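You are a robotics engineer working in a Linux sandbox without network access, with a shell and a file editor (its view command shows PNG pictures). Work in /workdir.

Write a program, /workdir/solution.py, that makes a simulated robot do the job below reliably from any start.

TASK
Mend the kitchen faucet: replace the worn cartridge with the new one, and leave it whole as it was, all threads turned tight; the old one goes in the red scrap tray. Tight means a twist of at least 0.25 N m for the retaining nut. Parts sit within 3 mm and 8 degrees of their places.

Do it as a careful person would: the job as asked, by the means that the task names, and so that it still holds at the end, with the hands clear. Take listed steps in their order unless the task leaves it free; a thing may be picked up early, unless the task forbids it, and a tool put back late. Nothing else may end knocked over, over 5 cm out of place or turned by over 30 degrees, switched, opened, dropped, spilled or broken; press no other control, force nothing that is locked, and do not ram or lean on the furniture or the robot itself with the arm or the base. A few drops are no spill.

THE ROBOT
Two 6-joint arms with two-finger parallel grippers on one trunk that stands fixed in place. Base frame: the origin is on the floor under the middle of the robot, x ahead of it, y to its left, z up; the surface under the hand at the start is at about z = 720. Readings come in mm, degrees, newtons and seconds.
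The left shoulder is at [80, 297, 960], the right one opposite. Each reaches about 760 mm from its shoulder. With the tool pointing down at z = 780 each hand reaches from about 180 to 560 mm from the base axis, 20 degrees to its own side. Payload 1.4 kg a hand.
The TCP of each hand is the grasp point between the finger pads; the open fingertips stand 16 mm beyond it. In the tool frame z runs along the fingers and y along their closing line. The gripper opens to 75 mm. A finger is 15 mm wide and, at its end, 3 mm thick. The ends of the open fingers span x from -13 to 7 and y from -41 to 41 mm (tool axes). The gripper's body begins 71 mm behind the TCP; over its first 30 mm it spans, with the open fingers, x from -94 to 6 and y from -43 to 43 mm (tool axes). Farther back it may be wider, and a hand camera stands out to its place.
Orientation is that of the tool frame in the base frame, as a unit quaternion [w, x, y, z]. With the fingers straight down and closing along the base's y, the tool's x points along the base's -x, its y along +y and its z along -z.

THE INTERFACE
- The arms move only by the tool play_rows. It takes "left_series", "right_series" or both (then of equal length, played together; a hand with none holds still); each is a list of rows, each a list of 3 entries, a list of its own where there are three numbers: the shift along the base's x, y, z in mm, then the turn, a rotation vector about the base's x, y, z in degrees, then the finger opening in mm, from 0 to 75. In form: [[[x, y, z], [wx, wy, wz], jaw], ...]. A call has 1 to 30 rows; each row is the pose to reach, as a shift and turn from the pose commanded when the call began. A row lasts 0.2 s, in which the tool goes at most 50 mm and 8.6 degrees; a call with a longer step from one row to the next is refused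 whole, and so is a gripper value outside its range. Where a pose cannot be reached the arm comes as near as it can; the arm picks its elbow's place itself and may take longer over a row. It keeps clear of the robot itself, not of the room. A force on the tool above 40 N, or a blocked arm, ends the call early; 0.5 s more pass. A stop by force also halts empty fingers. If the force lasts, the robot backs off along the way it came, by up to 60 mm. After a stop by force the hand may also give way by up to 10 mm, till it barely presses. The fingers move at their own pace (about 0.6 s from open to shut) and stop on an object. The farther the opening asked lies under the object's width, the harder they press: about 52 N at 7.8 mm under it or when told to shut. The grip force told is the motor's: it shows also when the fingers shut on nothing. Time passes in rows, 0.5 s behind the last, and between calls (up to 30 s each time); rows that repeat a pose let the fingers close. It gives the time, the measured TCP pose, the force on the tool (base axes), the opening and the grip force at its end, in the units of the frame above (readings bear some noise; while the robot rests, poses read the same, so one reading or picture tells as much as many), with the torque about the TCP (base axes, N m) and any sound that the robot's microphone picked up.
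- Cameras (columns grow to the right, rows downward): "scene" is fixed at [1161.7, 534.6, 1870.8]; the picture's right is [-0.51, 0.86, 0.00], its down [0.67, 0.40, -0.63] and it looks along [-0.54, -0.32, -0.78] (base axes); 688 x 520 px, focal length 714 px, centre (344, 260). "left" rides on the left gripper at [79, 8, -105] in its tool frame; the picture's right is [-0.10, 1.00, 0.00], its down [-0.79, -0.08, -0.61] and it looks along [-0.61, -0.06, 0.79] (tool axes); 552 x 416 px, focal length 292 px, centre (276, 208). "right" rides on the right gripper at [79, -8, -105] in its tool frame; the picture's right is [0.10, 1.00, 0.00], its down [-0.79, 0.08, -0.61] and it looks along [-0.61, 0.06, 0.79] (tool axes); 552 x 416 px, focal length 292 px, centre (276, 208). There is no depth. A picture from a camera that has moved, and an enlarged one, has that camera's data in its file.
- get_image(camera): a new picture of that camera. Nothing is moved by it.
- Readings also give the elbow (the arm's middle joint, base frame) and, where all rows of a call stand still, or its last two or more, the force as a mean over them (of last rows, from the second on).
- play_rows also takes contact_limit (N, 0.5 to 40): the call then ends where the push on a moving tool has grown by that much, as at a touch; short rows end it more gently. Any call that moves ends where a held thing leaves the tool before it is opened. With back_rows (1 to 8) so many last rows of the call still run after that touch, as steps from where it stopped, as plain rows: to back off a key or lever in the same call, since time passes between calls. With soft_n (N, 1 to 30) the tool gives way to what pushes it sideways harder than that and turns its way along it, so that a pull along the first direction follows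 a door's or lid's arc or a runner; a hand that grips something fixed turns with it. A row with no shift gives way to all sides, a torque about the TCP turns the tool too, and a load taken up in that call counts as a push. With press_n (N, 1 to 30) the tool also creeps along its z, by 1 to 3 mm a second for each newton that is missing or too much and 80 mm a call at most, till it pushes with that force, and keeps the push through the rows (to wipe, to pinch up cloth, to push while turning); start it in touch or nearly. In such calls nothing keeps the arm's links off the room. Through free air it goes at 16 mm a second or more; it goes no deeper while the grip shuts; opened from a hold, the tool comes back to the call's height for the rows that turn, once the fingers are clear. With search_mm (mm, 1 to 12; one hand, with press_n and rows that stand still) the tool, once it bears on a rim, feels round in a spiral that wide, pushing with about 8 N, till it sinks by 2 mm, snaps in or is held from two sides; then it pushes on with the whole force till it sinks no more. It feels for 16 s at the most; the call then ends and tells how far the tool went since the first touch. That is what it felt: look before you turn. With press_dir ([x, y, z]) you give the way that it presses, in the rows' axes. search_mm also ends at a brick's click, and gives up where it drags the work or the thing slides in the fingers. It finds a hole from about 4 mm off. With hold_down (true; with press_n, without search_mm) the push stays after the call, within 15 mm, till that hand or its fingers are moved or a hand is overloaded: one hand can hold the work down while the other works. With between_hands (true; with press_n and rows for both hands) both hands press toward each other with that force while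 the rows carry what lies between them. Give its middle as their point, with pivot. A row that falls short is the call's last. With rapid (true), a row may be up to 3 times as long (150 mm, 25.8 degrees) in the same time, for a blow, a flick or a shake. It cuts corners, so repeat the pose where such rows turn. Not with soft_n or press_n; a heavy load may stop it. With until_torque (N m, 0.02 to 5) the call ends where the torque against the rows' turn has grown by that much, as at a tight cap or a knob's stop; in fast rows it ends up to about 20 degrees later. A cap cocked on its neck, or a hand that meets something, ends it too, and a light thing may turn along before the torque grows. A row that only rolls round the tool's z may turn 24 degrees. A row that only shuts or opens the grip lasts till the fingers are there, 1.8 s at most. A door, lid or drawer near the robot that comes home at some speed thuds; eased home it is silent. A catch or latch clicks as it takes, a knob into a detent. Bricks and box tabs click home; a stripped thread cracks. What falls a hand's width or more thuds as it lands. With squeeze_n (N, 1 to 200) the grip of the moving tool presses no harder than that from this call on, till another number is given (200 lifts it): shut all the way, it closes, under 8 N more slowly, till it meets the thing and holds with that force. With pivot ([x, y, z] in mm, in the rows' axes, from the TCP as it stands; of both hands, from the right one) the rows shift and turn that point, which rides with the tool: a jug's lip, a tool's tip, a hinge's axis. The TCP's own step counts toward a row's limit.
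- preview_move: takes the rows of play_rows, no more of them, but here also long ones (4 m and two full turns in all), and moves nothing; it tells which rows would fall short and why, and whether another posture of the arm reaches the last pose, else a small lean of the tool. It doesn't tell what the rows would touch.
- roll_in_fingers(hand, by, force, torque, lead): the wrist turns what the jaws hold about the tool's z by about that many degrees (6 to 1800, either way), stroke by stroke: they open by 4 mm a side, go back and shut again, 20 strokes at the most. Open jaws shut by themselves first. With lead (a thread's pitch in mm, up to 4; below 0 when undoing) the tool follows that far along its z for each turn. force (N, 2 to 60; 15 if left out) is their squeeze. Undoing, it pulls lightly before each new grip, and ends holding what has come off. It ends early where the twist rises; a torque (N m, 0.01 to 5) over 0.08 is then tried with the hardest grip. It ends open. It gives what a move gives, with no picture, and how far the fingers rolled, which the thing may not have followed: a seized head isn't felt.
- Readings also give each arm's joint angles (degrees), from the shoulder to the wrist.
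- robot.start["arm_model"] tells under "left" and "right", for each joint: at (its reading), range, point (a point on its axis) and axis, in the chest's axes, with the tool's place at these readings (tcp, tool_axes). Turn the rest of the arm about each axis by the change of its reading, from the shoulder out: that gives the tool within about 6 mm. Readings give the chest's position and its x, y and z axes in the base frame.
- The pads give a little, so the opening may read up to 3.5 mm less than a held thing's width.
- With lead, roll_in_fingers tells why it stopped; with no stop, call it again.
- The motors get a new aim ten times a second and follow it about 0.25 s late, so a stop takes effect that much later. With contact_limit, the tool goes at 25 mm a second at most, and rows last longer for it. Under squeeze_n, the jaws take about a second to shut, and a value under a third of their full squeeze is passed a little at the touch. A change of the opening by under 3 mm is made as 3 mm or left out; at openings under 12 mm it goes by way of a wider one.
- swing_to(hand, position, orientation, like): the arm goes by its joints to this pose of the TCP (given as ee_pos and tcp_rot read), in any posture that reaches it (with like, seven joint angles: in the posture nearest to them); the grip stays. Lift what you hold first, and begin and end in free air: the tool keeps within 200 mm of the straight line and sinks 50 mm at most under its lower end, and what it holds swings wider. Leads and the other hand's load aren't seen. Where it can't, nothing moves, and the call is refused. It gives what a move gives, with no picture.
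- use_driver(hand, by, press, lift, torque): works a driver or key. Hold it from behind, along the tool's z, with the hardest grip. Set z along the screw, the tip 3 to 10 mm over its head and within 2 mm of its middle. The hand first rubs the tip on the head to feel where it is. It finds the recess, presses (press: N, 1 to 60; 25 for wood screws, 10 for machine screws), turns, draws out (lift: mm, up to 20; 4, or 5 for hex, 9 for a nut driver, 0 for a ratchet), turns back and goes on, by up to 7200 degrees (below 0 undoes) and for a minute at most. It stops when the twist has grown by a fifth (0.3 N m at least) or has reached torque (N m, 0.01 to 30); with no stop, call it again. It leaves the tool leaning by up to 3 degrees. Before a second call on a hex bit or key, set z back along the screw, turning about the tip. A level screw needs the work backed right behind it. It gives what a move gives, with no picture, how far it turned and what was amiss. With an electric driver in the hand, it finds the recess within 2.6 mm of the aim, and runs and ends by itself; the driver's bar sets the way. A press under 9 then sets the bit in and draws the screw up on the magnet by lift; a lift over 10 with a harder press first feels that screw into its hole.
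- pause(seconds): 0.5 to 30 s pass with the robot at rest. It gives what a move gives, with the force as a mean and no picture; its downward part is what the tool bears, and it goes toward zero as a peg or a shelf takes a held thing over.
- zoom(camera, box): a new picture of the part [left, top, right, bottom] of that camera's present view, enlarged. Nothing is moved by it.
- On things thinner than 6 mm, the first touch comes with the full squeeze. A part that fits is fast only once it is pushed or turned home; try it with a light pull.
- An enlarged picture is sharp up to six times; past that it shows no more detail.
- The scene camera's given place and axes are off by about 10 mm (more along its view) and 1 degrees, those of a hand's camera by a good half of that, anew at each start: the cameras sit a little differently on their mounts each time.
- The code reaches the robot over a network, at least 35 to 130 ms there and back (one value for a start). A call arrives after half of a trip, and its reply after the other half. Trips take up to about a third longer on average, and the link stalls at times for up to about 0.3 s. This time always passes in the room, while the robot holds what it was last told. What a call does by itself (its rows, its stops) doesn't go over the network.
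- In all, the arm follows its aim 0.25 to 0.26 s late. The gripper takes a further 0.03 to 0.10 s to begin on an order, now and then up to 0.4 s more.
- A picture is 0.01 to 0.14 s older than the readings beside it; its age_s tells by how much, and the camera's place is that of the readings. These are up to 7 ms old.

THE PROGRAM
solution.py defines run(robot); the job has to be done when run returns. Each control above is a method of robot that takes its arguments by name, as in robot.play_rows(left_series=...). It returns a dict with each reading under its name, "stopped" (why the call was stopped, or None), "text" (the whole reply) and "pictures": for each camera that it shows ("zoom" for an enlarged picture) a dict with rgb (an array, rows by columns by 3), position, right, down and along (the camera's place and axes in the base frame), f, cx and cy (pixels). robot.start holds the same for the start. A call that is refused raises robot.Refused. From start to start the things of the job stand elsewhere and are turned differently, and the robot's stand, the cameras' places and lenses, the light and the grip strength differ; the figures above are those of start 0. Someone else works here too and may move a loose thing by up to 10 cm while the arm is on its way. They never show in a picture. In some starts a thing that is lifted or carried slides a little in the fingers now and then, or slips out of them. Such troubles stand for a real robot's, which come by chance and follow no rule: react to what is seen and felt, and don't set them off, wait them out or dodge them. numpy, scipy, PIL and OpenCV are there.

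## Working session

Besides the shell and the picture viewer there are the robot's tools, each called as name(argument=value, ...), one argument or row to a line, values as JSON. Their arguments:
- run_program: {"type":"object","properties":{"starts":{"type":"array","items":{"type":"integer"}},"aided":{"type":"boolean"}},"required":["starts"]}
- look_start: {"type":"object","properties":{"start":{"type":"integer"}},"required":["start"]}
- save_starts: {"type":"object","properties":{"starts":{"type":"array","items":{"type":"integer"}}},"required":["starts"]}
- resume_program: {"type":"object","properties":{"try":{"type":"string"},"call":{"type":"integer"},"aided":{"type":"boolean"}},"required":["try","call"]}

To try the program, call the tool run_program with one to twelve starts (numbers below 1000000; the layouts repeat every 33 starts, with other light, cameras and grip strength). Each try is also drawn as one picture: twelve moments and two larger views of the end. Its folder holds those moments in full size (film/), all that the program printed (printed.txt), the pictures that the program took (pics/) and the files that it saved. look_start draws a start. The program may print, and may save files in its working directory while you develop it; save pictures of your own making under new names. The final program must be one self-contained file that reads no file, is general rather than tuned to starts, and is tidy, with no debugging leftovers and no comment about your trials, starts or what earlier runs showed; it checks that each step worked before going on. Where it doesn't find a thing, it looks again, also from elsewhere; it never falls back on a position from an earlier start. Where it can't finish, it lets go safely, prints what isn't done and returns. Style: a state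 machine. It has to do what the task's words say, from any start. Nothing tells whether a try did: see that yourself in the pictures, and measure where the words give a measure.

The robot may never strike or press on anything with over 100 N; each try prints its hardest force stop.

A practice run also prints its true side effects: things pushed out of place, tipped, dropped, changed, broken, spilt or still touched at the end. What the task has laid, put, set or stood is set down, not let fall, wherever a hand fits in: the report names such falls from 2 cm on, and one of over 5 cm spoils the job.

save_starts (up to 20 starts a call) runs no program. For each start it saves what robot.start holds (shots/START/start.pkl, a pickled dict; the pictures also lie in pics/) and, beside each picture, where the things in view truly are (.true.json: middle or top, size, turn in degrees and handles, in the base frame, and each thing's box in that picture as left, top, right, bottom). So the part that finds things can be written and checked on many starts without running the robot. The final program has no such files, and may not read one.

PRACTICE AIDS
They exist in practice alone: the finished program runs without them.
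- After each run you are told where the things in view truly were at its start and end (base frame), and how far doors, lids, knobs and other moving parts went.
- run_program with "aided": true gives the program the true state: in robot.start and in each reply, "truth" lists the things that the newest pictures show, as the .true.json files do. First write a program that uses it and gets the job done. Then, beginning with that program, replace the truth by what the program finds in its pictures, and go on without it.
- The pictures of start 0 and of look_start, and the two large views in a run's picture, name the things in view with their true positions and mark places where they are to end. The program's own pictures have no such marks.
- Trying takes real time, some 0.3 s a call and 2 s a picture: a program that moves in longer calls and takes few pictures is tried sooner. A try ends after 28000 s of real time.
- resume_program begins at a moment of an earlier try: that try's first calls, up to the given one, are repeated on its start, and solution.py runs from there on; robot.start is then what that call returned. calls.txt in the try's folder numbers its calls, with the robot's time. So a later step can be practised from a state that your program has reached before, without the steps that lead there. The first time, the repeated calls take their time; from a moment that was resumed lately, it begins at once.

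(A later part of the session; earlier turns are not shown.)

```bash
cd /workdir; cat src/g_scene.py
```

```text
# ---------------------------------------------------------------- keeping track of things

Fit = namedtuple("Fit", "score frame")
score_of = attrgetter("score")


class Scene:
    """Knows where everything is, from the hand's pictures."""

    LOOKOUTS = np.array([[-100, 120, 0], [110, 120, 0], [120, -130, 0], [-110, -140, 0]], float)
    YAWS = (0, -20, 20, -40), (-60, 50, -40, 30)
    GRID = level_grid([0, 0, 0], 320, 4)

    def __init__(self, arm):
        self.arm, self.model = arm, arm.model
        self.parts = [make_lever(), make_dome(), make_ring("limit ring", is_red, 18.8, 106), make_nut(),
                      make_ring("nylon ring", is_pale, 19.47, 94), make_cartridge("worn cartridge", is_olive),
                      make_cartridge("new cartridge", is_blue), make_tray()]
        self.lever, self.dome, _, self.nut, _, self.worn, self.new, self.tray = self.parts
        self.new.lost = self.tray.lost = True
        self.held, self.grasp = None, np.eye(4)
        self.bare = self.table = np.zeros(self.GRID.shape[:2], bool)
        self.leaflet = np.zeros((0, 4))

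    def others(self, *left_out):
        return [part for part in self.parts if not part.lost and part not in left_out]

    def solids(self, *left_out):
        """What may hide things, as shapes with their poses."""
        return [(BODY, np.eye(4))] + [(part.shape, part.frame) for part in self.others(*left_out, self.tray)]

    def obstacles(self, part, column=True):
        balls = [other.balls_at(other.frame) for other in self.others(part) if column or not other.on_faucet]
        return np.concatenate([FIXTURE, COLUMN if column else COLUMN[:0], self.leaflet, *balls])

    def in_tray(self, points, margin=0):
        return (abs(apply(inv(self.tray.frame), points)[..., :2]) < TRAY + margin).all(-1) & (not self.tray.lost)

    @property
    def held_frame(self):
        return self.arm.tool @ inv(self.grasp)

    # ---- handling

    def travel(self, goal):
        """Takes the hand, and what it holds, over everything to the goal."""
        balls = hand_balls(self.arm.gap if self.held else self.arm.opening)
        if self.held:
            balls = np.r_[balls, np.pad(apply(inv(self.grasp), self.held.shape.points), ((0, 0), (0, 1)))]
        ends = np.array([self.arm.tool, goal])
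        balls = placed(ends, balls)
        lowest = (balls[..., 2] - balls[..., 3] - ends[:, None, 2, 3]).min()
        self.arm.travel(goal, (168 if self.lever.on_faucet and not self.held else 154) - lowest)

    def grip(self, part, width):
        """Shuts the fingers on a part, and tells by their gap whether they have it."""
        self.grasp = inv(part.frame) @ self.arm.tool
        self.arm.grip(0)
        if -4.5 < self.arm.gap - width < 2.5:
            self.held, self.arm.holding = part, max(width - 7, width / 3)
        return self.held is part

    def let_go(self):
        self.held.frame, self.held = self.held_frame, None
        self.arm.holding = False
        self.arm.play([shifted(self.arm.command, UP * (tool_reading(self.arm.reply) - self.arm.command)[2, 3])])
        self.arm.grip(opening_for(self.arm.gap + 1))

    def back_off(self):
        """Takes the open hand back from whatever lies between its fingers."""
        if self.arm.tool[2, 3] < 160:
            with suppress(Trouble):
                self.arm.move(stand_off(self.arm.aim), step=15)

    def check_free(self, frame):
        """Looks whether the table is still bare where the held part is to stand."""
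        view = self.arm.look()
        balls = self.held.balls_at(frame)
        under = (norm(self.GRID[..., None, :2] - balls[:, :2], axis=-1) < balls[:, 3] + 6).any(-1)
        hiding = np.r_[self.held.balls_at(self.held_frame) + [0, 0, 0, 14], self.obstacles(self.held) + [0, 0, 0, 4]]
        plain = view.shows(self.GRID) & ~behind(view, self.GRID, hiding) & (unit(view.eye - self.GRID)[..., 2] > 0.45)
        around = plain & self.bare & ndimage.binary_dilation(under, iterations=12)
        taken = under & plain & ~bare_table(view, self.GRID, around, 2)
        if taken.sum() > 12:
            self.bare &= ~taken
            raise Trouble(f"something is in the place meant for the {self.held.name}")

    # ---- the faucet

    def find_faucet(self):
        """Looks for the board's holes, and moves the origin there. Returns the sighting."""
        for x, y, yaw, pitch in ((400, 140, -10, 4), (400, 140, -50, 10), (350, 0, -30, 10), (380, 300, 0, 10),
                                 (450, 140, -10, 25), (300, 140, -20, -5)):
            self.arm.travel(hand_pose([x - self.model.fitted[0], y - self.model.fitted[1], 250], yaw, pitch), 250)
            view = self.arm.look()
            holes, pixels = find_board_holes(view, view.on_plane(view.centre - [0, 70], BOARD_TOP), 200)
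            if len(holes) >= 2:
                self.model.fitted[:2] += (view.on_plane(pixels, BOARD_TOP) - holes).mean(0)[:2]
                self.model.guess[:2] = self.model.fitted[:2]
                return view, holes, pixels
        raise Trouble("the faucet is nowhere to be seen")

    def calibrate(self):
        """Looks at the faucet from many sides, to learn where hand and camera truly are."""
        sightings = [self.find_faucet()]
        self.model.fit(sightings)
        views = [sightings[0][0]]
        for _ in range(7):
            poses = self.model.viewpoints(50 * UP, (240, 280, 330), range(-100, 101, 20), range(-15, 40, 10))
            apart = self.model.solve(poses)[0][:, None] - [view.joints for view in views]
            self.travel(poses[norm(apart * [1.5, 1, 1, 1.5, 1, 0.6], axis=2).min(1).argmax()])
            tips = apply(self.arm.tool, [[0, -40, 5], [0, 40, 5]])
            views.append(self.arm.look(np.r_[BOARD_HOLES, [120 * UP], tips], 12 + 25 / len(sightings)))
            holes, pixels = find_board_holes(views[-1], np.zeros(3), 45)
            if len(holes) >= 2:
                sightings.append((views[-1], holes, pixels))
                self.model.fit(sightings)
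        tips = find_fingertips(views, self.model)
        self.model.fit(sightings, tips)
        marks, sightings = np.r_[BOARD_HOLES, [100 * UP]], []
        for view in views[1:]:
            frame, score = self.faucet_in(view, 5)
            if score > 0.5:
                sightings.append((view, marks, view.pixels(apply(frame, marks))))
        if len(sightings) < 4 or not tips:
            raise Trouble("the faucet could not be measured")
        self.model.fit(sightings, tips)

    def faucet_in(self, view, reach, unsure=None):
        """Where the faucet, with the parts that are surely on it, stands in a view."""
        self.model.local = np.eye(4)
        view.place(self.model)
        if self.held:
            self.held.frame = view.tool @ inv(self.grasp)
        loose = [part for part in self.others(self.tray)
                 if part in (self.held, self.lever, unsure) or not part.on_faucet]
        faucet = Group(self.solids(*loose))
        hiding = [(part.shape, part.frame) for part in loose]
        frame = search(view, faucet, [np.eye(4)], reach, 1, hiding)
        return track(view, faucet, frame, [reach / 2] * 3 + [reach / 10] * 3, hiding)

    # ---- measuring parts

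    def look_at(self, part):
        """An enlarged picture of a part. Near the faucet, all places are set right by it."""
        frame = self.held_frame if part is self.held else part.frame
        points = apply(frame, part.shape.points[::5])
        if norm(frame[:2, 3]) > 15:
            return self.arm.look(points, 22)
        for _ in range(2):
            view = self.arm.look(np.r_[points, BOARD_HOLES[2:], 28 * along(np.arange(0, 360, 45)) + 70 * UP], 8)
            faucet, score = self.faucet_in(view, 4, part)
            if score > 0.35:
                self.model.local = inv(faucet)
                view.place(self.model)
                break
            self.arm.rest()
        return view

    def match(self, view, part, guesses, reach, rise, spread, axes=np.eye(3)):
        """The pose near one of the guesses that suits the picture best, and its score.

        A picture tells little of depth, so a part in its close fit is moved along the line of sight to the axis.
        """
        others = self.solids(part)
        frame = search(view, part.shape, guesses, reach, rise, others)
        frame, score = track(view, part.shape, frame, spread, others, axes)
        shown, expected = (len(visible_edges(view, part.shape, at, others)[0]) for at in (frame, guesses[0]))
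        if norm(frame[:2, 3]) < 4 and frame[2, 3] < part.entry - 2:
            ray = unit(frame[:3, 3] - view.eye)
            frame = shifted(frame, -ray * (ray[:2] @ frame[:2, 3]) / (ray[:2] @ ray[:2] + 0.1))
        return Fit(score * min(1.0, 1.5 * shown / max(expected, 90)), frame)

    def key_sign(self, view, frame):
        """Above 0 if the picture shows the new cartridge's key where its pose puts it; 0 if that is hidden."""
        points = apply(frame, KEY)
        sights = apply(inv(frame), points[:, None] + unit(view.eye - points)[:, None] * np.arange(1, 70, 1.5)[:, None])
        radii, heights = norm(sights[..., :2], axis=-1), sights[..., 2]
        seen = view.shows(points) & ~(radii < np.interp(heights, [34, 35, 55, 56, 80, 81], [17.9, 12.5, 12.5, 8, 8, 0])).any(1)
        if seen.sum() < 3:
            return 0.0
        ray = unit(points.mean(0) - view.eye)
        side = unit(np.cross(ray, UP))
        outward = along(np.arange(0, 360, 10))[:, :2] @ [side, np.cross(side, ray)]
        around = points[(points @ outward.T).argmax(0)] + 3 * outward
        key, around = (np.log(view.colours(at, view.smooth) + 12) for at in (points[seen], around))
        contrast = np.percentile(norm(key[:, None] - around, axis=2), 10, axis=1) * (key[:, 0] > key[:, 2] - 0.45)
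        return min(np.median(contrast) - 0.33, 0.5) * min(1.0, 2 * seen.mean())

    def cartridge_turn(self, view, part, fit):
        """Sets a cartridge's turn about its axis by its square stem, and by all that was seen of its key."""
        steep = unit(view.eye - apply(fit.frame, 80 * UP))[2] > 0.35
        if steep or abs(fit.frame[2, 2]) < 0.5:
            guesses = [fit.frame @ upright([0, 0, 0], twist) for twist in sorted(range(-45, 45, 3), key=abs)]
            again = self.match(view, part, guesses, 0.7, 1, [1, 1, 1, 0.7, 0.7, 2], fit.frame[:3, :3])
            fit = again if again.score > fit.score + 0.01 else fit
        if part is not self.new or part.on_faucet:
            return fit
        frames = [fit.frame @ upright([0, 0, 0], yaw) for yaw in range(0, 360, 90)]
        votes = part.key_votes + [self.key_sign(view, frame) for frame in frames]
        part.key_votes = np.roll(votes, -votes.argmax())
        return Fit(fit.score, frames[votes.argmax()])

    def see_held(self):
        """Measures how the held part lies in the fingers. Returns whether it could be made out."""
        part = self.held
        view = self.look_at(part)
        part.frame = frame = view.tool @ inv(self.grasp)
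        axes = turn([0, 0, hand_angles(view.tool)[0]])
        spread = np.array([1.5, 0.7, 1.5, 0.7, 2.5, 2.5 if part.period else 0.01])
        best = self.match(view, part, [frame], 2.5, 1, spread, axes)
        if best.score < 0.6:
            pivot = view.tool @ pose(PAD)
            guesses = [pivot @ pose(rotation=turn([0, tip, 0])) @ inv(pivot) @ frame
                       for tip in sorted(range(-28, 29, 4), key=abs)]
            guess = self.match(view, part, guesses, 12, 1, spread * [3, 3, 3, 3, 3, 1], axes).frame
            slid = self.match(view, part, [guess], 1, 1, spread, axes)
            best = slid if slid.score > best.score + 0.05 else best
        if best.score > 0.4:
            part.frame, self.grasp = best.frame, inv(best.frame) @ view.tool
        return best.score > 0.4

    def see(self, part, least=0.5):
        """Measures the pose of a part that lies about where it was last seen. Returns whether it is there."""
        view = self.look_at(part)
        directed = part.period or abs(part.frame[2, 2]) < 0.97
        twists = sorted(range(-12, 13, 3), key=abs) if directed and not ("cartridge" in part.name and not part.fallen) else [0]
        guesses = [part.turned(part.frame, twist * UP) for twist in twists]
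        twist = 2 if directed else 0.01
        if part.on_faucet:
            rises = np.r_[0, -2, 2, 4.5, part.seat[2, 3] - part.frame[2, 3], part.entry - part.frame[2, 3]]
            guesses = [shifted(guess, UP * rise) for guess in guesses for rise in rises]
            best = self.match(view, part, guesses, 2.5, 0, [0.7, 0.7, 1.5, 2, 2, twist])
        else:
            fits = [self.match(view, part, shifted(np.array(guesses), rise * UP), 12, 0.15, [2, 2, 1.5, 0.7, 0.7, twist])
                    for rise in (0, -4, 4)]
            best = max(fits, key=lambda fit: fit.score + 0.08 * (fit is fits[0]))
        if best.score > least - 0.1 and "cartridge" in part.name:
            best = self.cartridge_turn(view, part, best)
        if best.score > least:
            part.frame = best.frame
        return best.score > least

    # ---- searching

    def overlook(self, target, yaws=YAWS[0]):
        """A whole picture of the table round the target, or of as near a place as can be looked at."""
        self.model.local = np.eye(4)
        for share in (1, 0.8, 0.6, 0.3, 0):
            poses = self.model.viewpoints(target * [share, share, 1], (330, 300, 380, 440), yaws, (0, 10, -10, 20, 30, 40))
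            if len(poses):
                self.travel(poses[0])
                return self.arm.look()
        raise Trouble("the table cannot be looked at")

    def survey(self):
        """Maps the bare table and the leaflet, and finds the tray and the new cartridge."""
        views = [self.overlook(target) for target in self.LOOKOUTS]
        near = abs(norm(self.GRID, axis=2) - 152) < 68
        self.bare = np.any([bare_table(view, self.GRID, near) for view in views], 0)
        self.table = outline_filled(self.bare)
        pale = np.any([is_pale(view.colours(self.GRID)) & view.shows(self.GRID) for view in views], 0)
        paper = (ndimage.uniform_filter(pale * 1.0, 9) > 0.4) & ~self.bare & (norm(self.GRID, axis=2) > 120)
        depth = 4 * ndimage.distance_transform_edt(ndimage.binary_opening(paper, np.ones((9, 9))))[::3, ::3]
        self.leaflet = np.c_[self.GRID[::3, ::3][depth > 0, :2], np.minimum(2.75 * depth[depth > 0], 265) - 25,
                             np.full((depth > 0).sum(), 6)]
        for part in (self.tray, self.new):
            patches = [patch for view in views for patch in self.patches(view, part, by_colour=True)]
            if patches:
                part.frame = pose(max(patches, key=lambda patch: patch[0])[1])
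            part.lost = True
            self.find(part, by_colour=True)

    def patches(self, view, part, by_colour):
        """Sizes and places of what has the part's colour, or else does not belong where it lies."""
        colours = view.colours(self.GRID)
        odd = part.colour(colours)
        if not by_colour:
            sights = [self.GRID + (view.eye - self.GRID) * height / view.eye[2] for height in (0, BOARD_TOP, 35)]
            board = np.any([(abs(sight[..., :2]) < BOARD + 6).all(-1) for sight in sights[:2]], 0)
            tray = np.any([self.in_tray(sight, 6) for sight in sights], 0) & (part is not self.tray)
            odd = np.where(board, odd | ~is_wood(colours) & (abs(sights[1][..., :2]) < BOARD - 6).all(-1),
                           np.where(tray, ~is_red(colours) & self.in_tray(sights[2], -8),
                                    ndimage.binary_closing(self.bare, iterations=6)
                                    & (odd | self.bare & ~bare_table(view, self.GRID, self.bare, 2))))
            known = [other.balls_at(other.frame) + [0, 0, 5, 9] for other in self.others(part, self.tray)]
            column = [[0, 0, height, 32] for height in range(20, 81, 12)]
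            odd &= ~behind(view, self.GRID, np.concatenate([SPOUT + [0, 0, 0, 5], column, *known]))
            odd &= norm(sights[1][..., :2], axis=-1) > 42
        odd = ndimage.binary_closing(odd & view.shows(self.GRID), iterations=2)
        labels, count = ndimage.label(ndimage.binary_opening(odd, np.ones((2, 2))))
        cells = [labels == label for label in range(1, count + 1)]
        return [(cell.sum(), view.on_plane(view.pixels(self.GRID[cell].mean(0)), 15))
                for cell in cells if cell.sum() > 10 and self.table[cell].mean() > 0.3]

    def identify(self, part, place):
        """The pose, of all in which the part could lie at a place, that suits an enlarged picture best."""
        view = self.arm.look(place, norm(part.shape.points - part.middle, axis=1).max() + 30)
        levels = [0] + [BOARD_TOP] * (abs(place[:2]) < BOARD + 15).all().item()
        levels += [TRAY_FLOOR] * (part is not self.tray and self.in_tray(place).item())
        fits = []
        for (up, _), level in product(part.rests, levels):
            rest = shifted(part.resting(up), level * UP)
            middle = apply(rest, part.middle)
            at = view.on_plane(view.pixels(place), middle[2])
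            period = 360 if abs(up[2]) < 0.999 else 90 if "cartridge" in part.name else part.period
            guesses = [upright(at, yaw) @ shifted(rest, -middle) for yaw in range(0, max(period, 1), 6)]
            spread = [3, 3, 1.5, 1, 1, 3 if period else 0.01]
            fit = self.match(view, part, guesses, 28, 0, spread)
            fit = self.match(view, part, [part.turned(fit.frame, twist * UP) for twist in (0, -3, 3)], 3, 0.15, spread)
            if fit.score < 0.7 and part is not self.tray:
                guesses = [part.turned(fit.frame, lean * along(angle)) for lean in (7, 14, 22) for angle in range(0, 360, 30)]
                leaning = self.match(view, part, guesses, 7, 0.5, np.add(spread, [0, 0, 3, 4, 4, 0]))
                fit = max(fit, Fit(leaning.score - 0.06, leaning.frame), key=score_of)
            fits.append(fit)
        return max(fits, key=score_of)

    def find(self, part, by_colour=False):
        """Looks for a part: from where the hand is, from above its last place, and then all round."""
        if not part.lost and self.see(part):
            return
        last = part.frame[:3, 3] * [1, 1, 0]
        targets = [last, *sorted(self.LOOKOUTS, key=lambda target: norm(target - last))]
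        for yaws, least in zip(self.YAWS, (0.58, 0.5)):
            tried = []
            for target in targets:
                view = self.overlook(target, yaws)
                if target is last and not part.lost and self.see(part, least):
                    return
                patches = sorted(self.patches(view, part, by_colour),
                                 key=lambda patch: (norm(patch[1] - last) + 80) / np.sqrt(min(patch[0], 150)))
                for _, place in patches[:3]:
                    if all(norm(place - other) > 25 for other in tried):
                        tried.append(place)
                        if self.spotted(part, place, yaws, least):
                            return
                if target is last and part.entry and not by_colour and self.on_the_faucet(part, yaws, least + 0.04):
                    return
        raise Trouble(f"the {part.name} is nowhere to be seen")

    def spotted(self, part, place, yaws, least):
        """Takes a close look at a place. Returns whether the part lies there."""
        view = self.overlook(place, yaws)
        places = [patch[1] for patch in self.patches(view, part, part is self.tray) if norm(patch[1] - place) < 35]
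        fit = self.identify(part, min(places, key=lambda near: norm(near - place), default=place))
        if fit.score > least:
            part.frame, part.lost, part.key_votes = fit.frame, False, np.zeros(4)
        return fit.score > least and self.see(part, least - 0.08)

    def on_the_faucet(self, part, yaws, least):
        """Takes a close look at the faucet. Returns whether the part is on it."""
        before = part.frame, part.lost
        part.frame, part.lost = upright(part.seat[:3, 3], 90 if part.keyed else heading(part.frame[:3, 0])), False
        self.overlook(80 * UP, yaws)
        if self.see(part, least):
            return True
        part.frame, part.lost = before
        return False
```

```bash
cd /workdir; cat src/h_plan.py
```

```text
# ---------------------------------------------------------------- choosing grasps and places

class Planner:
    """Chooses among hand poses by their effort: a sum of what makes each one awkward."""

    USUAL, REGRASP = 5.0, 14.0
    STEEPEST_FOR_MOUNTING = 34.0

    def __init__(self, scene):
        self.scene, self.model = scene, scene.model
        self.tried = []

    def effort(self, tools, part, on_faucet, opening=None, least_room=1):
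        """The effort of each tool pose; infinite where it is out of reach or too near to something."""
        shape, tools = tools.shape[:-2], tools.reshape(-1, 4, 4)
        hand = hand_balls(opening or opening_for(part.width))
        balls = placed(tools, hand)
        heights = balls[..., 2] - balls[..., 3]
        swept = np.concatenate([balls, placed(stand_off(tools), hand)], 1)
        room = np.min([heights[:, -5:].min(1) - 4, (swept[..., 0] - swept[..., 3]).min(1) - self.model.front,
                       clearance(swept, self.scene.obstacles(part, not on_faucet)) + 1 - least_room], 0)
        possible = (room > 1) & (heights.min(1) > -1) & (tools[:, 2, 2] < -0.3)
        ease = np.zeros(len(tools))
        if possible.any():
            lifted = shifted(tools[possible], 65 * UP) if on_faucet else stand_off(tools[possible])
            ease[possible] = np.minimum(self.model.ease(tools[possible]), self.model.ease(lifted) + 4)
        yaw, pitch, roll = hand_angles(tools).T
        aside = wrapped(yaw - heading((tools[:, :3, 3] - self.model.shoulder).T))
        effort = ((np.maximum(25 - ease, 0) / 6) ** 2 + (np.maximum(18 - room, 0) / 4) ** 2
                  + (aside / 45) ** 2 + ((pitch - 14) / 12) ** 2 + (roll / 20) ** 2
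                  + on_faucet * 2 * np.maximum(pitch - self.STEEPEST_FOR_MOUNTING, 0))
        return np.where(ease > 4, effort, np.inf).reshape(shape)

    def repetition(self, tools):
        """An extra effort for poses like those from which the part has been tried for before."""
        return sum(8 * np.exp(-(((tools - tool)[..., :3, :] / [0.5, 0.5, 0.5, 40]) ** 2).sum((-2, -1)))
                   for tool in self.tried)

    def grasp(self, part, goal=None):
        """The best way to take a part: the tool's pose in the part's frame, the width gripped and the opening.

        The pose where the part is to go is kept in mind. In a tight spot the fingers open less.
        """
        for play, room in ((20, 1), (10, -2), (10, -6)):
            if part.fallen:
                grasps, widths, effort = self.righting_grasps(part, play, room)
            else:
                grasps, widths = part.grasps, np.full(part.grasps.shape[:2], part.width)
                tools = part.frame @ grasps
                effort = self.effort(tools, part, part.on_faucet, opening_for(part.width, play), room)
                effort += self.repetition(tools)
                if goal is not None:
                    later = self.effort(goal @ grasps, part, goal is part.seat)
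                    later = later if part.keyed and goal is part.seat else later.min(0)
                    effort += np.minimum(later, later.min() + self.REGRASP)
            if np.isfinite(effort.min()):
                best = np.unravel_index(effort.argmin(), effort.shape)
                self.tried.append(part.frame @ grasps[best])
                return grasps[best], widths[best], opening_for(widths[best], play)
        raise Trouble(f"the hand cannot get at the {part.name}")

    def fallen_grasps(self, part, frame, play=20, room=1):
        """Grasps on a fallen part, their widths and efforts, and the least efforts of putting it down again."""
        floor, found = max(part.lowest(frame), 0), []
        for point, line, width in part.handles:
            line = frame[:3, :3] @ line
            if abs(line[2]) > 0.72:
                continue
            square = hand_pose(apply(frame, point), heading(line) - 90, 0, np.degrees(np.arcsin(line[2])))
            tools = np.array([square @ pose(rotation=turn([0, -pitch, 0])) @ pose(-PAD) for pitch in range(-40, 61, 5)])
            tools[:, 2, 3] = np.maximum(tools[:, 2, 3], floor + 3 - tools[:, 2, :3] @ FINGERTIP)
            effort = self.effort(tools, part, False, opening_for(width, play), room) + 40 * line[2] ** 2
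            if norm(point - part.balls[0, :3]) > part.balls[0, 3] + 10:
                effort[clearance(placed(tools, hand_balls(width)), part.balls_at(frame)[:1]) < 0] = np.inf
            grasps = inv(frame) @ tools
            found.append((grasps, np.full(len(tools), width), effort + self.repetition(tools),
                          self.landings(part, grasps, width)[0].min(0)))
        return map(np.concatenate, zip(*found))

    def righting_grasps(self, part, play, room):
        """Grasps on a fallen part, their widths, and the efforts of taking it so and putting it down better."""
        grasps, widths, taking, landing = self.fallen_grasps(part, part.frame, play, room)
        effort, weighed = np.full(len(grasps), np.inf), set()
        for i in np.argsort(taking + landing):
            if taking[i] + landing[i] + 2 * self.USUAL < effort.min() and landing[i].round(1) not in weighed:
                weighed.add(landing[i].round(1))
                effort[i] = taking[i] + self.parking(part, grasps[i], widths[i], look_ahead=False)[0]
        return grasps, widths, effort

    def landings(self, part, grasps, width):
        """The ways in which each grasp can bring the part to the table, as near to upright as may be.

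        Returns their efforts, the part's direction that is then up, and the one that is up when it has settled.
        """
        easy = grasps[:, :3, :3] @ hand_pose([0, 0, 0], 0, 14)[2, :3]
        balls = placed(grasps, hand_balls(width + 4) + np.outer([0] * 16 + [6] * 5, [0, 0, 0, 1]))
        options, urgency = [], 90 + 40 * len(self.tried)
        for rest, leeway in part.rests:
            rests = unit(easy * [1, 1, 0] + 1e-6) if abs(rest[0]) > 0.9 else rest + 0 * easy
            toward = unit(np.cross(np.cross(rests, easy), rests) + 1e-9)
            for off in range(0, leeway + 1, 4):
                ups = np.cos(np.radians(off)) * rests + np.sin(np.radians(off)) * toward
                heights = (balls[..., :3] @ ups[..., None])[..., 0] - balls[..., 3]
                possible = ((heights.min(1) > (ups @ part.shape.points.T).min(1) - 0.5)
                            & ((grasps[:, :3, 2] * ups).sum(1) < -0.32))
                strain = np.degrees(np.arccos(np.clip((ups * easy).sum(1), -1, 1)))
                effort = urgency * (1 - rest[2]) + off + 10 * (off / max(leeway, 1)) ** 2 + (strain / 14) ** 2
                options.append((np.where(possible, effort, np.inf), ups, rests))
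        return [np.array(column) for column in zip(*options)]

    def parking(self, part, grasp, width, look_ahead=True):
        """The least effort of putting a held part on the bare table, and its pose there.

        If it cannot be set upright at once, it is laid where the next grasp will be good.
        """
        best = np.inf, None
        landings, ups, rests = (column[:, 0] for column in self.landings(part, grasp[None], width))
        for i in np.argsort(landings):
            if landings[i] + 2 * self.USUAL >= best[0]:
                break
            frames, effort = self.places(part, grasp, width, ups[i])
            if look_ahead and rests[i, 2] < 0.9:
                fall = np.cross(rests[i], ups[i])
                settling = pose(rotation=turn(np.degrees(np.arcsin(norm(fall))) * unit(fall + 1e-9)))
                for yaw, row in enumerate(effort):
                    order = np.argsort(row)
                    row[order[3:]] = np.inf
                    for spot in order[:3][np.isfinite(row[order[:3]])]:
                        frame = frames[yaw, spot] @ settling
                        _, _, taking, landing = self.fallen_grasps(part, shifted(frame, -part.lowest(frame) * UP))
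                        row[spot] += min((taking + landing).min(), 500) / 2
            if landings[i] + effort.min(initial=np.inf) < best[0]:
                best = landings[i] + effort.min(), frames.reshape(-1, 4, 4)[effort.argmin()]
        return best

    def places(self, part, grasp, width, up):
        """Poses on the bare table, by heading and spot, for a held part with this side up; and their efforts."""
        scene, rest = self.scene, part.resting(up)
        free = 4 * ndimage.distance_transform_edt(scene.bare)
        spots = scene.GRID[::4, ::4][free[::4, ::4] > part.balls[0, 3] + 12]
        yaws = np.arange(-180, 180, 20)
        frames = np.repeat([upright([0, 0, 0], 90 + yaw) @ rest for yaw in yaws], len(spots), 0)
        frames[:, :3, 3] += np.tile(spots, (len(yaws), 1))
        balls = placed(frames, part.balls)
        cells = np.clip(np.round((balls[..., :2] - scene.GRID[0, 0, :2]) / 4).astype(int), 0, len(free) - 1)
        margin = (free[cells[..., 0], cells[..., 1]] - balls[..., 3]).min(1)
        room = clearance(balls * [1, 1, 0, 1], scene.obstacles(part) * [1, 1, 0, 1] + [0, 0, 1, 0])
        steady = up @ part.rests[0][0] > 0.99
        wanted = 30 if steady else 55
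        effort = (np.maximum(wanted - margin, 0) / 7) ** 2 + (np.maximum(wanted - room, 0) / 6) ** 2
        if steady:
            effort += np.minimum(room, 120) / 60 + part.keyed * np.minimum(np.repeat(yaws, len(spots)) / 25, 9) ** 2
        possible = (margin > 12) & (room > 12)
        effort[possible] += self.effort(frames[possible] @ grasp, part, False, opening_for(width))
        effort[~possible] = np.inf
        return frames.reshape(len(yaws), -1, 4, 4), effort.reshape(len(yaws), -1)

    def turned(self, goal):
        """The goal of the held part, turned to suit the hand; None if it is better taken anew."""
        part = self.scene.held
        yaws = [0] if part.keyed and goal is part.seat else range(0, 360, 10)
        frames = np.array([goal @ upright([0, 0, 0], yaw) for yaw in yaws])
        effort = self.effort(frames @ self.scene.grasp, part, goal is part.seat)
        least = self.effort(goal @ part.grasps, part, goal is part.seat).min()
        return frames[effort.argmin()] if effort.min() < least + self.REGRASP + 6 else None

    def sweep(self, nut):
        """Poses on the nut, from flat to flat and counter-clockwise, that make up the best stroke."""
        bearing = heading(-self.model.shoulder)
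        first = 30 * round((bearing - 90 - heading(nut.frame[:3, 0])) / 30) + heading(nut.frame[:3, 0])
        tools = np.array([upright([0, 0, nut.seat[2, 3] + 3], first + yaw) @ nut.grasps[0] for yaw in range(0, 181, 30)])
        effort = self.effort(tools, nut, True)
        strokes = [(effort[start:start + steps + 1, pitch].max() + 20 / steps, start, steps, pitch)
                   for steps in (1, 2, 3, 4) for start in range(7 - steps) for pitch in range(tools.shape[1])]
        least, start, steps, pitch = min(strokes)
        if not np.isfinite(least):
            raise Trouble("the hand cannot turn the nut")
        return tools[start:start + steps + 1, pitch]
```

```bash
cd /workdir; cat src/i_job.py; cat dev/hooks.py; cat dev/ed.py
```

```text
# ---------------------------------------------------------------- the job

class State(Enum):
    (PARK_RIGHT_ARM, CALIBRATE, SURVEY, NEXT_STEP, TAKE, UNSCREW, LIFT, PUT_ASIDE, SCRAP, MOUNT, PUSH_HOME,
     SNAP_ON, SCREW_ON, TIGHTEN, RELEASE, CHECK, RECOVER, FINISH, GIVE_UP, END) = range(20)


class Job:
    """The state machine. Each state has a method of its name, which returns the next state."""

    TRIES = 9
    TIGHT = 0.45
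    TASKS = {State.PUT_ASIDE: "take the {} off", State.SCRAP: "put the {} in the scrap tray",
             State.MOUNT: "mount the {}"}

    def __init__(self, robot):
        self.robot, self.mishaps = robot, (Trouble, ValueError, robot.Refused)
        self.arm = Arm(robot)
        self.scene = scene = Scene(self.arm)
        self.planner = Planner(scene)
        covers = scene.parts[:5]
        self.steps = ([(part, State.PUT_ASIDE) for part in covers] + [(scene.worn, State.SCRAP)]
                      + [(part, State.MOUNT) for part in [scene.new] + covers[::-1]])
        self.state, self.part, self.purpose, self.goal = State.PARK_RIGHT_ARM, None, None, None
        self.failed, self.troubles = None, []
        self.take_anew = self.fast = False

    def run(self):
        while self.state is not State.END:
            self.advance()

    def advance(self):
        try:
            self.state = getattr(self, self.state.name.lower())()
        except self.mishaps as trouble:
            self.troubles.append(trouble)
            if self.scene.held:
                self.scene.held.frame = self.scene.held_frame
                if isinstance(trouble, Slipped):
                    self.scene.held.lost, self.scene.held = True, None
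            if self.state is not State.RECOVER:
                self.failed = self.state
            self.state = State.RECOVER if len(self.troubles) <= self.TRIES else State.GIVE_UP

    # ---- getting ready

    def park_right_arm(self):
        here = tool_reading(self.arm.reply, "right")
        rows = as_rows(here, between(here, hand_pose([240, -400, 1020], -35, 15), 35, 7), WIDE_OPEN)
        self.arm.reply = self.robot.play_rows(right_series=rows)
        if self.arm.reply["right_ee_pos"][1] > -330:
            raise Trouble("the right arm does not get out of the way")
        return State.CALIBRATE

    def calibrate(self):
        self.scene.calibrate()
        return State.SURVEY

    def survey(self):
        self.scene.survey()
        return State.NEXT_STEP

    def next_step(self):
        self.troubles, self.planner.tried = [], []
        if not self.steps:
            return State.FINISH
        self.part, self.purpose = self.steps[0]
        if self.purpose is State.SCRAP:
            self.scene.overlook(self.scene.tray.frame[:3, 3])
            self.scene.find(self.scene.tray, by_colour=True)
        return State.TAKE

    # ---- picking up

    def take(self):
        arm, scene, part = self.arm, self.scene, self.part
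        self.fast, self.take_anew = False, part.fallen
        if len(self.planner.tried) > self.TRIES:
            raise Trouble(f"the {part.name} does not stay where it belongs")
        goal = {State.MOUNT: part.seat, State.SCRAP: scene.tray.frame}.get(self.purpose)
        grasp, width, opening = self.planner.grasp(part, goal)
        arm.opening, tool = opening, part.frame @ grasp
        scene.travel(stand_off(tool))
        for near in (False, True):
            before = part.frame
            if not scene.see(part, 0.38 if near else 0.48):
                raise Trouble(f"the {part.name} is not where it was")
            change = turn_vector(part.frame[:3, :3] @ before[:3, :3].T)
            if part.fallen:
                tool = part.turned(pose((part.frame - before)[:3] @ [*part.middle * UP, 1]) @ before, change * UP) @ grasp
            elif norm(change) < 20:
                tool = part.frame @ grasp
            else:
                arm.move(stand_off(tool))
                return State.TAKE
            if not near and not arm.move(stand_off(tool), tool @ pose(-3 * UP), step=10, contact_limit=12):
                raise Trouble(f"the fingers met something on their way to the {part.name}")
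            grasp = inv(part.frame) @ tool
        for rise in (0, 1.5, 3):
            arm.settle(shifted(tool, rise * UP), 1.2, tries=4)
            if scene.grip(part, width):
                return State.UNSCREW if part is scene.nut and part.on_faucet else State.LIFT
            if arm.gap < width:
                break
            arm.grip(opening)
        raise Trouble(f"the fingers have not got the {part.name}")

    def unscrew(self):
        arm = self.arm
        sweep = self.planner.sweep(self.part)
        for _ in range(60 // (len(sweep) - 1)):
            self.regrip(sweep[0])
            arm.move(*sweep[1:], twist=7.9)
            level = arm.tool[2, 3]
            arm.nudge(7 * UP, step=2)
            if arm.tool[2, 3] > level + 3.2:
                return State.LIFT
        raise Trouble("the nut does not come off")

    def regrip(self, tool):
        """Lets go of the nut, goes round it to a new pose and takes it again."""
        arm, scene, nut = self.arm, self.scene, self.part
        scene.let_go()
        arm.move(tool)
        arm.settle(tool, 2.0, tries=2)
        nut.frame = upright(nut.seat[:3, 3] + 3 * UP, hand_angles(arm.tool)[0])
        if not scene.grip(nut, nut.width):
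            raise Trouble("the fingers have not got the nut")

    def lift(self):
        arm, scene, part = self.arm, self.scene, self.part
        rise = (part.clear if part.on_faucet else 30) - part.lowest(arm.aim @ inv(scene.grasp))
        if rise > 0 and not arm.nudge(rise * UP, step=4 if part.on_faucet else 8):
            raise Trouble(f"the {part.name} does not come off")
        scene.see_held()
        return State.PUT_ASIDE if self.take_anew else self.purpose

    # ---- putting down

    def set_down(self, goal):
        arm, scene = self.arm, self.scene
        scene.see_held()
        arm.move(shifted(goal, 12 * UP) @ scene.grasp, step=8, contact_limit=12)
        arm.press([goal @ scene.grasp] * 12, 2)
        if (arm.tool - goal @ scene.grasp)[2, 3] > 10:
            raise Trouble(f"something is under the {scene.held.name}")
        return State.RELEASE

    def put_aside(self):
        _, goal = self.planner.parking(self.part, self.scene.grasp, self.arm.gap)
        if goal is None:
            raise Trouble(f"there is no place to put the {self.part.name}")
        self.scene.travel(shifted(goal, 45 * UP) @ self.scene.grasp)
        self.scene.check_free(goal)
        return self.set_down(goal)

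    def scrap(self):
        scene, tray = self.scene, self.scene.tray
        goal = self.planner.turned(pose([*tray.frame[:2, 3], TRAY_FLOOR]))
        if goal is None:
            return State.PUT_ASIDE
        scene.travel(shifted(goal, 55 * UP) @ scene.grasp)
        if not scene.see(tray):
            scene.find(tray, by_colour=True)
            raise Trouble("the scrap tray is not where it was")
        goal[:2, 3] = tray.frame[:2, 3]
        self.arm.move(shifted(goal, 50 * UP) @ scene.grasp)
        self.fast = True
        return self.set_down(goal)

    # ---- mounting

    def mount(self):
        """Starts the part in its close fit: aslant, so that it finds the middle by itself."""
        arm, scene, part = self.arm, self.scene, self.part
        self.goal, arm.snapped = self.planner.turned(part.seat), False
        if self.goal is None:
            return State.PUT_ASIDE
        scene.travel(self.tool_at(part.clear))
        if not scene.see_held():
            raise Trouble(f"the {part.name} cannot be made out in the fingers")
        arm.settle(self.tool_at(part.clear - 3), 1.5)
        way = along(hand_angles(arm.tool)[0]) * (-1 if part is scene.new else 1)
        bias = np.zeros(3)
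        for _ in range(5):
            arm.move(self.tool_at(part.entry + 5, -2.5 * way, 6), step=5, contact_limit=8)
            scene.see_held()
            arm.settle(self.tool_at(part.entry + 5, -2.5 * way, 6), 1.5, tries=2)
            slides = np.interp(range(30), [5, 12, 20, 23], [-2.5, 2.5, 2.5, 0])
            slants = np.interp(range(30), [12, 20], [6, 0])
            arm.press([self.tool_at(part.entry, slide * way + bias * min(row / 10, 1), slant)
                       for row, (slide, slant) in enumerate(zip(slides, slants))], 3)
            scene.see_held()
            if part.frame[2, 3] < part.entry - 2.5:
                return State.PUSH_HOME
            bias = np.clip(bias - 0.8 * part.frame[:3, 3], -5, 5) * [1, 1, 0]
            arm.move(self.tool_at(part.entry + 9))
        raise Trouble(f"the {part.name} does not go on")

    def tool_at(self, height, aside=0.0, slant=0.0, twist=0.0):
        """The tool's pose when the held part is so high over the faucet, and so far off."""
        lean = turn(slant * along(hand_angles(self.goal @ self.scene.grasp)[0] - 90))
        return pose(aside + height * UP, lean @ turn(twist * UP) @ self.goal[:3, :3]) @ self.scene.grasp

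    def push_home(self):
        """Works the part down with a wiggle, wider and firmer each time."""
        arm, scene, part = self.arm, self.scene, self.part
        home = part.seat[2, 3] + (6 if part is scene.nut else 0)
        for force, twist in ((3, 4), (3, 8), (4, 12), (6, 6), (9, 6), (12, 4), (None, None)):
            if part.frame[2, 3] < home + 1.6:
                self.fast = part not in (scene.nut, scene.dome)
                return {scene.nut: State.SCREW_ON, scene.dome: State.SNAP_ON}.get(part, State.RELEASE)
            if force:
                sizes = np.interp(range(30), [2, 8, 20, 25], [0, 1, 1, 0])
                twists = (twist if part is scene.new else 4) * np.sin(np.arange(30) / 3)
                arm.press([self.tool_at(part.frame[2, 3], 1.8 * size * along(40.0 * row), 0, size * twists[row])
                           for row, size in enumerate(sizes)], force)
                scene.see_held()
        part.key_votes[0] -= 0.5
        raise Trouble(f"the {part.name} does not go home")

    def snap_on(self):
        for force in (8, 14, 20, 26, 30):
            if not self.arm.snapped:
                self.arm.press([self.tool_at(self.part.seat[2, 3])] * 12, force)
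        if not self.arm.snapped:
            raise Trouble("the dome does not snap home")
        self.fast = True
        return State.RELEASE

    def screw_on(self):
        sweep = self.planner.sweep(self.part)[::-1]
        for _ in range(60 // (len(sweep) - 1)):
            self.regrip(sweep[0])
            if not self.arm.move(*shifted(sweep[1:], -2.5 * UP), twist=4.4, until_torque=0.25):
                return State.TIGHTEN
        raise Trouble("the nut does not come down")

    def tighten(self):
        """Twists the nut in small steps, till the hand at rest bears well over the twist that is asked."""
        arm = self.arm
        self.part.frame = self.scene.held_frame
        self.regrip(self.planner.sweep(self.part)[-1])
        slack, start = np.clip(arm.twist, 0, 0.1), arm.aim
        for angle in np.arange(2, 30, 2):
            arm.follow([pose(rotation=turn(-angle * UP)) @ start] * 5)
            if arm.twist - slack > self.TIGHT:
                self.fast = True
                return State.RELEASE
        raise Trouble("the nut is not yet tight")

    # ---- ending a step

    def release(self):
        scene, part = self.scene, self.part
        scene.let_go()
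        part.lost = not part.on_faucet and part.frame[2, :3] @ part.rests[0][0] < 0.99
        scene.back_off()
        return State.CHECK

    def check(self):
        """Looks where the part is, and whether that ends the step."""
        scene, part = self.scene, self.part
        scene.find(part)
        if self.purpose is State.MOUNT:
            done = self.fast and part.seated
        elif self.purpose is State.SCRAP:
            done = (self.fast or self.troubles[2:]) and scene.in_tray(apply(part.frame, part.middle), -15)
        else:
            done = not part.fallen and part.lowest(part.frame) < 10 and not scene.in_tray(part.frame[:3, 3])
        if not done:
            return State.TAKE
        self.steps.pop(0)
        return State.NEXT_STEP

    def recover(self):
        """Chooses where to take the work up again after a trouble."""
        if self.failed in (State.PARK_RIGHT_ARM, State.CALIBRATE, State.SURVEY, State.NEXT_STEP, State.FINISH):
            return self.failed
        if not self.scene.held:
            self.arm.grip(max(self.arm.opening, opening_for(self.part.width)))
            self.scene.back_off()
            return State.CHECK
        if self.failed is State.TIGHTEN:
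            return State.SCREW_ON
        if self.failed in (State.UNSCREW, State.SCREW_ON, State.RELEASE):
            return State.RELEASE
        self.take_anew |= self.failed in (State.MOUNT, State.PUSH_HOME, State.SNAP_ON)
        return State.LIFT

    # ---- ending the job

    def finish(self):
        self.scene.overlook(60 * UP)
        print("The faucet is mended, and the worn cartridge is in the scrap tray.")
        return State.END

    def lower(self):
        self.arm.nudge(-UP * max(self.part.lowest(self.scene.held_frame), 0), step=5, contact_limit=6)

    def give_up(self):
        """Sets down what is held, takes the hand away and tells what is left."""
        arm, scene = self.arm, self.scene
        for attempt in (self.put_aside, self.put_aside, self.put_aside, self.lower):
            with suppress(*self.mishaps):
                if scene.held:
                    if not scene.held.on_faucet or scene.held_frame[2, 3] > scene.held.clear - 5:
                        attempt()
                    scene.let_go()
        with suppress(*self.mishaps):
            arm.grip(opening_for(arm.gap))
            scene.back_off()
            arm.nudge(UP * max(230 - arm.tool[2, 3], 0))
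        print(f"Stopped, because {self.troubles[-1]}. Not done:")
        for part, purpose in self.steps:
            print("-", self.TASKS[purpose].format(part.name))
        return State.END


def run(robot):
    Job(robot).run()
"""Dev wrapper: builds the program from src/, logs calls, keeps views, allows resuming."""
import json,sys,os,glob,pickle,types,time,traceback
import numpy as np, cv2
np.set_printoptions(precision=2, suppress=True, linewidth=220)
def build(): return ''.join(open(f).read() for f in sorted(glob.glob('/workdir/src/*.py')))
def module(text=None):
    M=types.ModuleType('prog'); sys.modules['prog']=M
    text=text or build(); open('/tmp/prog_%d.py'%os.getpid(),'w').write(text)
    exec(compile(text,'/tmp/prog_%d.py'%os.getpid(),'exec'),M.__dict__); return M
def log(*a):
    with open('log.txt','a') as f: print(*a,file=f)
class Proxy:
    def __init__(s,robot): s.r=robot; s.start=robot.start; s.Refused=robot.Refused; s.n=0; s.seen={}; s.truth={}
    def __getattr__(s,name):
        f=getattr(s.r,name)
        def call(**kw):
            r=f(**kw); s.n+=1; s.kw=kw
            for t in r.get('truth') or []: s.truth[t['name']]=t
            return r
        return call
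def callers():
    L=[f.name for f in traceback.extract_stack() if 'prog_' in f.filename or f.filename.endswith('solution.py')]
    return '/'.join([n for n in L if n not in('run','play','follow','move','nudge','<module>','<lambda>','<listcomp>','match','bring','travel')][-2:])
def hook(M):
    play=M.Arm.play
    def p(s,poses,**o):
        try: return play(s,poses,**o)
        finally:
            r=s.reply; T=s.tool; e=M.tool_reading(r)[:3,3]-poses[-1][:3,3]
            extra=[l[:60]+(l[60:] if "reach" in l else "") for l in r['text'].split('\n') if not l.startswith(('left_','right_','chest','t:','left joints'))]
            log('#%d %.0fs'%(s.robot.n,r['t']),callers(),'p',T[:3,3].round(1),M.hand_angles(T).round(1),'e',e.round(1),'F',r['left_ft_force'],'Mz',r['left_moment'][2],'gap',r['left_finger_gap'],*extra)
    M.Arm.play=p
    look=M.Arm.look; M.VIEWS=[]
    def l(s,*a,**k):
        v=look(s,*a,**k); v.n=s.robot.n
        M.VIEWS.append(dict(n=v.n,focal=v.focal,centre=v.centre,joints=v.joints,gap=v.gap,reading=v.reading,tool=v.tool,camera=v.camera,who=callers(),truth=dict(s.robot.truth)))
        pickle.dump(M.VIEWS,open('views.pkl','wb')); return v
    M.Arm.look=l
    M.FITS=[]; tr=M.track
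    def t(view,shape,frame,spread,others=(),*a,**k):
        t0=time.time(); fr,sc=tr(view,shape,frame,spread,others,*a,**k)
        P=M.visible_edges(view,shape,fr,others)[0]; M.FITS.append((view.n,view.pixels(P),sc,isinstance(shape,M.Group)))
        pickle.dump(M.FITS,open('fits.pkl','wb'))
        log('    fit@%d'%view.n,callers(),'group' if isinstance(shape,M.Group) else '',fr[:3,3].round(2),M.Rotation.from_matrix(fr[:3,:3]).as_euler('ZYX',degrees=True).round(1),'score %.2f n %d'%(sc,len(P)))
        return fr,sc
    M.track=t
def views(M,run,start='*'):
    d=glob.glob('/workdir/runs/%03d_start%s'%(run,start))[0]; V=pickle.load(open(d+'/views.pkl','rb'))
    fs=sorted([f for f in glob.glob(d+'/pics/*.png') if '/000_' not in f and ('left' in f or 'zoom' in f) and json.load(open(f[:-4]+'.json')).get('position',[0,0,1500])[2]<1300],key=lambda f:int(os.path.basename(f).split('_')[0]))[-len(V):]
    js=sorted(glob.glob(d+'/job_*.pkl')); gains=getattr(pickle.load(open(js[0],'rb')).arm.model,'gains',1) if js else 1
    class Lazy(M.View):
        def __init__(o): pass
        def __getattr__(o,k):
            if k not in('rgb','smooth','fields'): raise AttributeError(k)
            o.rgb=(cv2.imread(o.file)[:,:,::-1]*gains).astype('f4'); o.smooth=cv2.GaussianBlur(o.rgb,(0,0),.7); o.fields={}; return getattr(o,k)
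        def free(o):
            for k in('rgb','smooth','fields'): o.__dict__.pop(k,None)
    out=[]
    for v,f in zip(V,fs):
        o=Lazy(); o.__dict__.update(v); o.file=f; out.append(o)
    return out
def jobs(M,run,start):
    """(call, file) of each saved state."""
    return [(int(os.path.basename(f)[4:8]),f) for f in sorted(glob.glob('/workdir/runs/%03d_start%s/job_*.pkl'%(run,start)))]
def load(M,f):
    job=pickle.load(open(f,'rb')); job.planner.__dict__.setdefault('tried',[])
    for p,q in zip(job.scene.parts,M.Scene(job.arm).parts):
        keep={k:getattr(p,k) for k in ('frame','lost','key_votes')}; p.__dict__.update(q.__dict__); p.__dict__.update(keep)
    return job
def job_at(M,run,start,n): return load(M,[f for k,f in jobs(M,run,start) if k<n][-1])

def old_views(M,run,gap=75):
    out=[]; mount=M.pose(np.array([79.5,7.75,-104.55])+[9.54,-3.15,-4.09],M.turn([.616,.476,.085])@M.turn([-28.45,-31.33,91.76]))
    for d in pickle.load(open(glob.glob('/workdir/runs/%03d*/data.pkl'%run)[0],'rb')):
        o=M.View.__new__(M.View); c=d['c']; o.rgb=c['rgb'].astype('f4'); o.smooth=cv2.GaussianBlur(o.rgb,(0,0),.7); o.fields={}
        o.focal=c['f']; o.centre=np.array([c['cx'],c['cy']]); o.gap=gap
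        o.camera=M.pose(d['pose'][0]-[480,120,720],d['pose'][1]); o.tool=o.camera@np.linalg.inv(mount); out.append(o)
    return out
def overlay(M,v,items,text='',k=2,im=None):
    if im is None: im=cv2.resize(v.rgb[:,:,::-1].clip(0,255).astype(np.uint8),None,fx=k,fy=k,interpolation=cv2.INTER_CUBIC)
    for i,(sh,fr,oth) in enumerate(items):
        P,_=M.visible_edges(v,sh,fr,oth)
        for u in v.pixels(P): cv2.circle(im,(int(u[0]*k*8-4),int(u[1]*k*8-4)),6*k,[(0,255,0),(255,0,255),(255,255,0)][i%3],-1,cv2.LINE_AA,3)
    cv2.putText(im,text,(5,16*k),0,.5*k,(0,255,255),k)
    return im
sys.path.insert(0,'/workdir/dev'); from mont import mont
def drive(M,robot,resume=None,stop=None,patch=None,strict=False,each=None):
    """Runs the job state by state; keeps a pickle at each state's start. resume=(try, call)."""
    robot=Proxy(robot)
    if resume:
        job=pickle.load(open(sorted(glob.glob('/workdir/runs/%s/job_%04d_*.pkl'%resume))[-1],'rb')); robot.n=resume[1]
        job.robot=job.arm.robot=robot
        job.planner.__dict__.setdefault('tried',[])
        fresh=M.Scene(job.arm).parts
        for p,q in zip(job.scene.parts,fresh):
            keep={k:getattr(p,k) for k in ('frame','lost','key_votes')}; seat=p.seat; p.__dict__.update(q.__dict__); p.__dict__.update(keep)
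    else: job=M.Job(robot)
    if patch: patch(job)
    k=0
    while job.state is not M.State.END:
        job.robot=job.arm.robot=job.mishaps=None; k+=1
        pickle.dump(job,open('job_%04d_%03d.pkl'%(robot.n,k),'wb')); job.robot=job.arm.robot=robot
        job.mishaps=(M.Trouble,ValueError,robot.Refused)
        if each: each(job)
        log('== %d %s %s  [cpu %.0f]'%(robot.n,job.state.name,job.part.name if job.part else '',time.process_time()))
        if stop and stop(job): break
        n=len(job.troubles); job.advance()
        if len(job.troubles)>n:
            log('!! TROUBLE',repr(job.troubles[-1]))
            if not isinstance(job.troubles[-1],M.Trouble): log(''.join(traceback.format_exception(job.troubles[-1])))
            msg=(job.part.name if job.part else '',str(job.troubles[-1]))
            if msg!=getattr(robot.__dict__.get('last'),'v',None): print('TROUBLE at',robot.n,*msg)
            robot.last=types.SimpleNamespace(v=msg)
            if strict: break
    return job

def dropper(M,names,seed=0):
    """Practice only: lets each named part go once in mid-air, and skips steps that then fail."""
    done=set(); rng=np.random.default_rng(seed); mark={}
    def each(job):
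        S,a,p=job.scene,job.arm,job.part; job.mishaps=(M.Trouble,ValueError,job.robot.Refused)
        if job.state is M.State.NEXT_STEP and p and p.name in mark: print('  RECOVERED',p.name,'calls',mark.pop(p.name),job.robot.n)
        if job.state is M.State.GIVE_UP and p.name in mark:
            print('  FAILED',p.name,'calls',mark.pop(p.name),job.robot.n,job.troubles[-1])
            if S.held:
                with M.suppress(M.Trouble): job.lower()
                S.let_go()
            job.steps=[s for s in job.steps if s[0] is not p]; job.state=M.State.NEXT_STEP
            if p.on_faucet: job.steps=[]
        if job.state in (M.State.PUT_ASIDE,M.State.SCRAP,M.State.MOUNT) and p.name in names and p.name not in done:
            done.add(p.name); rng=np.random.default_rng(int(abs(a.model.fitted[0])*1000)+len(done)+seed)
            with M.suppress(M.Trouble):
                if p.on_faucet: end=job.planner.parking(p,S.grasp,a.gap)[1][:3,3] if p is not S.worn else S.tray.frame[:3,3]
                else: end=S.held_frame[:3,3]
                at=end*rng.uniform(.45,1)*[1,1,0]; y,pi,r=M.hand_angles(a.aim)
                T=M.hand_pose([0,0,0],M.heading(at-a.model.shoulder)+rng.uniform(-30,30),rng.uniform(5,45),rng.uniform(-25,25))
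                T=M.shifted(T,at+[0,0,0]); T=M.shifted(T,M.UP*(rng.uniform(70,150)-p.lowest(T@M.inv(S.grasp))))
                S.travel(T)
            p.frame=S.held_frame; a.grip(75); p.lost=True; S.held=None; job.failed=job.state; job.state=M.State.RECOVER; mark[p.name]=job.robot.n
            log('!! DROP',p.name,p.frame[:3,3].round())
    return each
def sub(f,a,b,cnt=1):
    f='/workdir/src/'+[x for x in __import__('os').listdir('/workdir/src') if x.startswith(f)][0]
    s=open(f).read(); assert a in s,(f,a); open(f,'w').write(s.replace(a,b,cnt))
def cut(f,start,end,new):
    f='/workdir/src/'+[x for x in __import__('os').listdir('/workdir/src') if x.startswith(f)][0]
    s=open(f).read(); a=s.index(start); b=s.index(end,a+1) if end else len(s); open(f,'w').write(s[:a]+new+s[b:])
```

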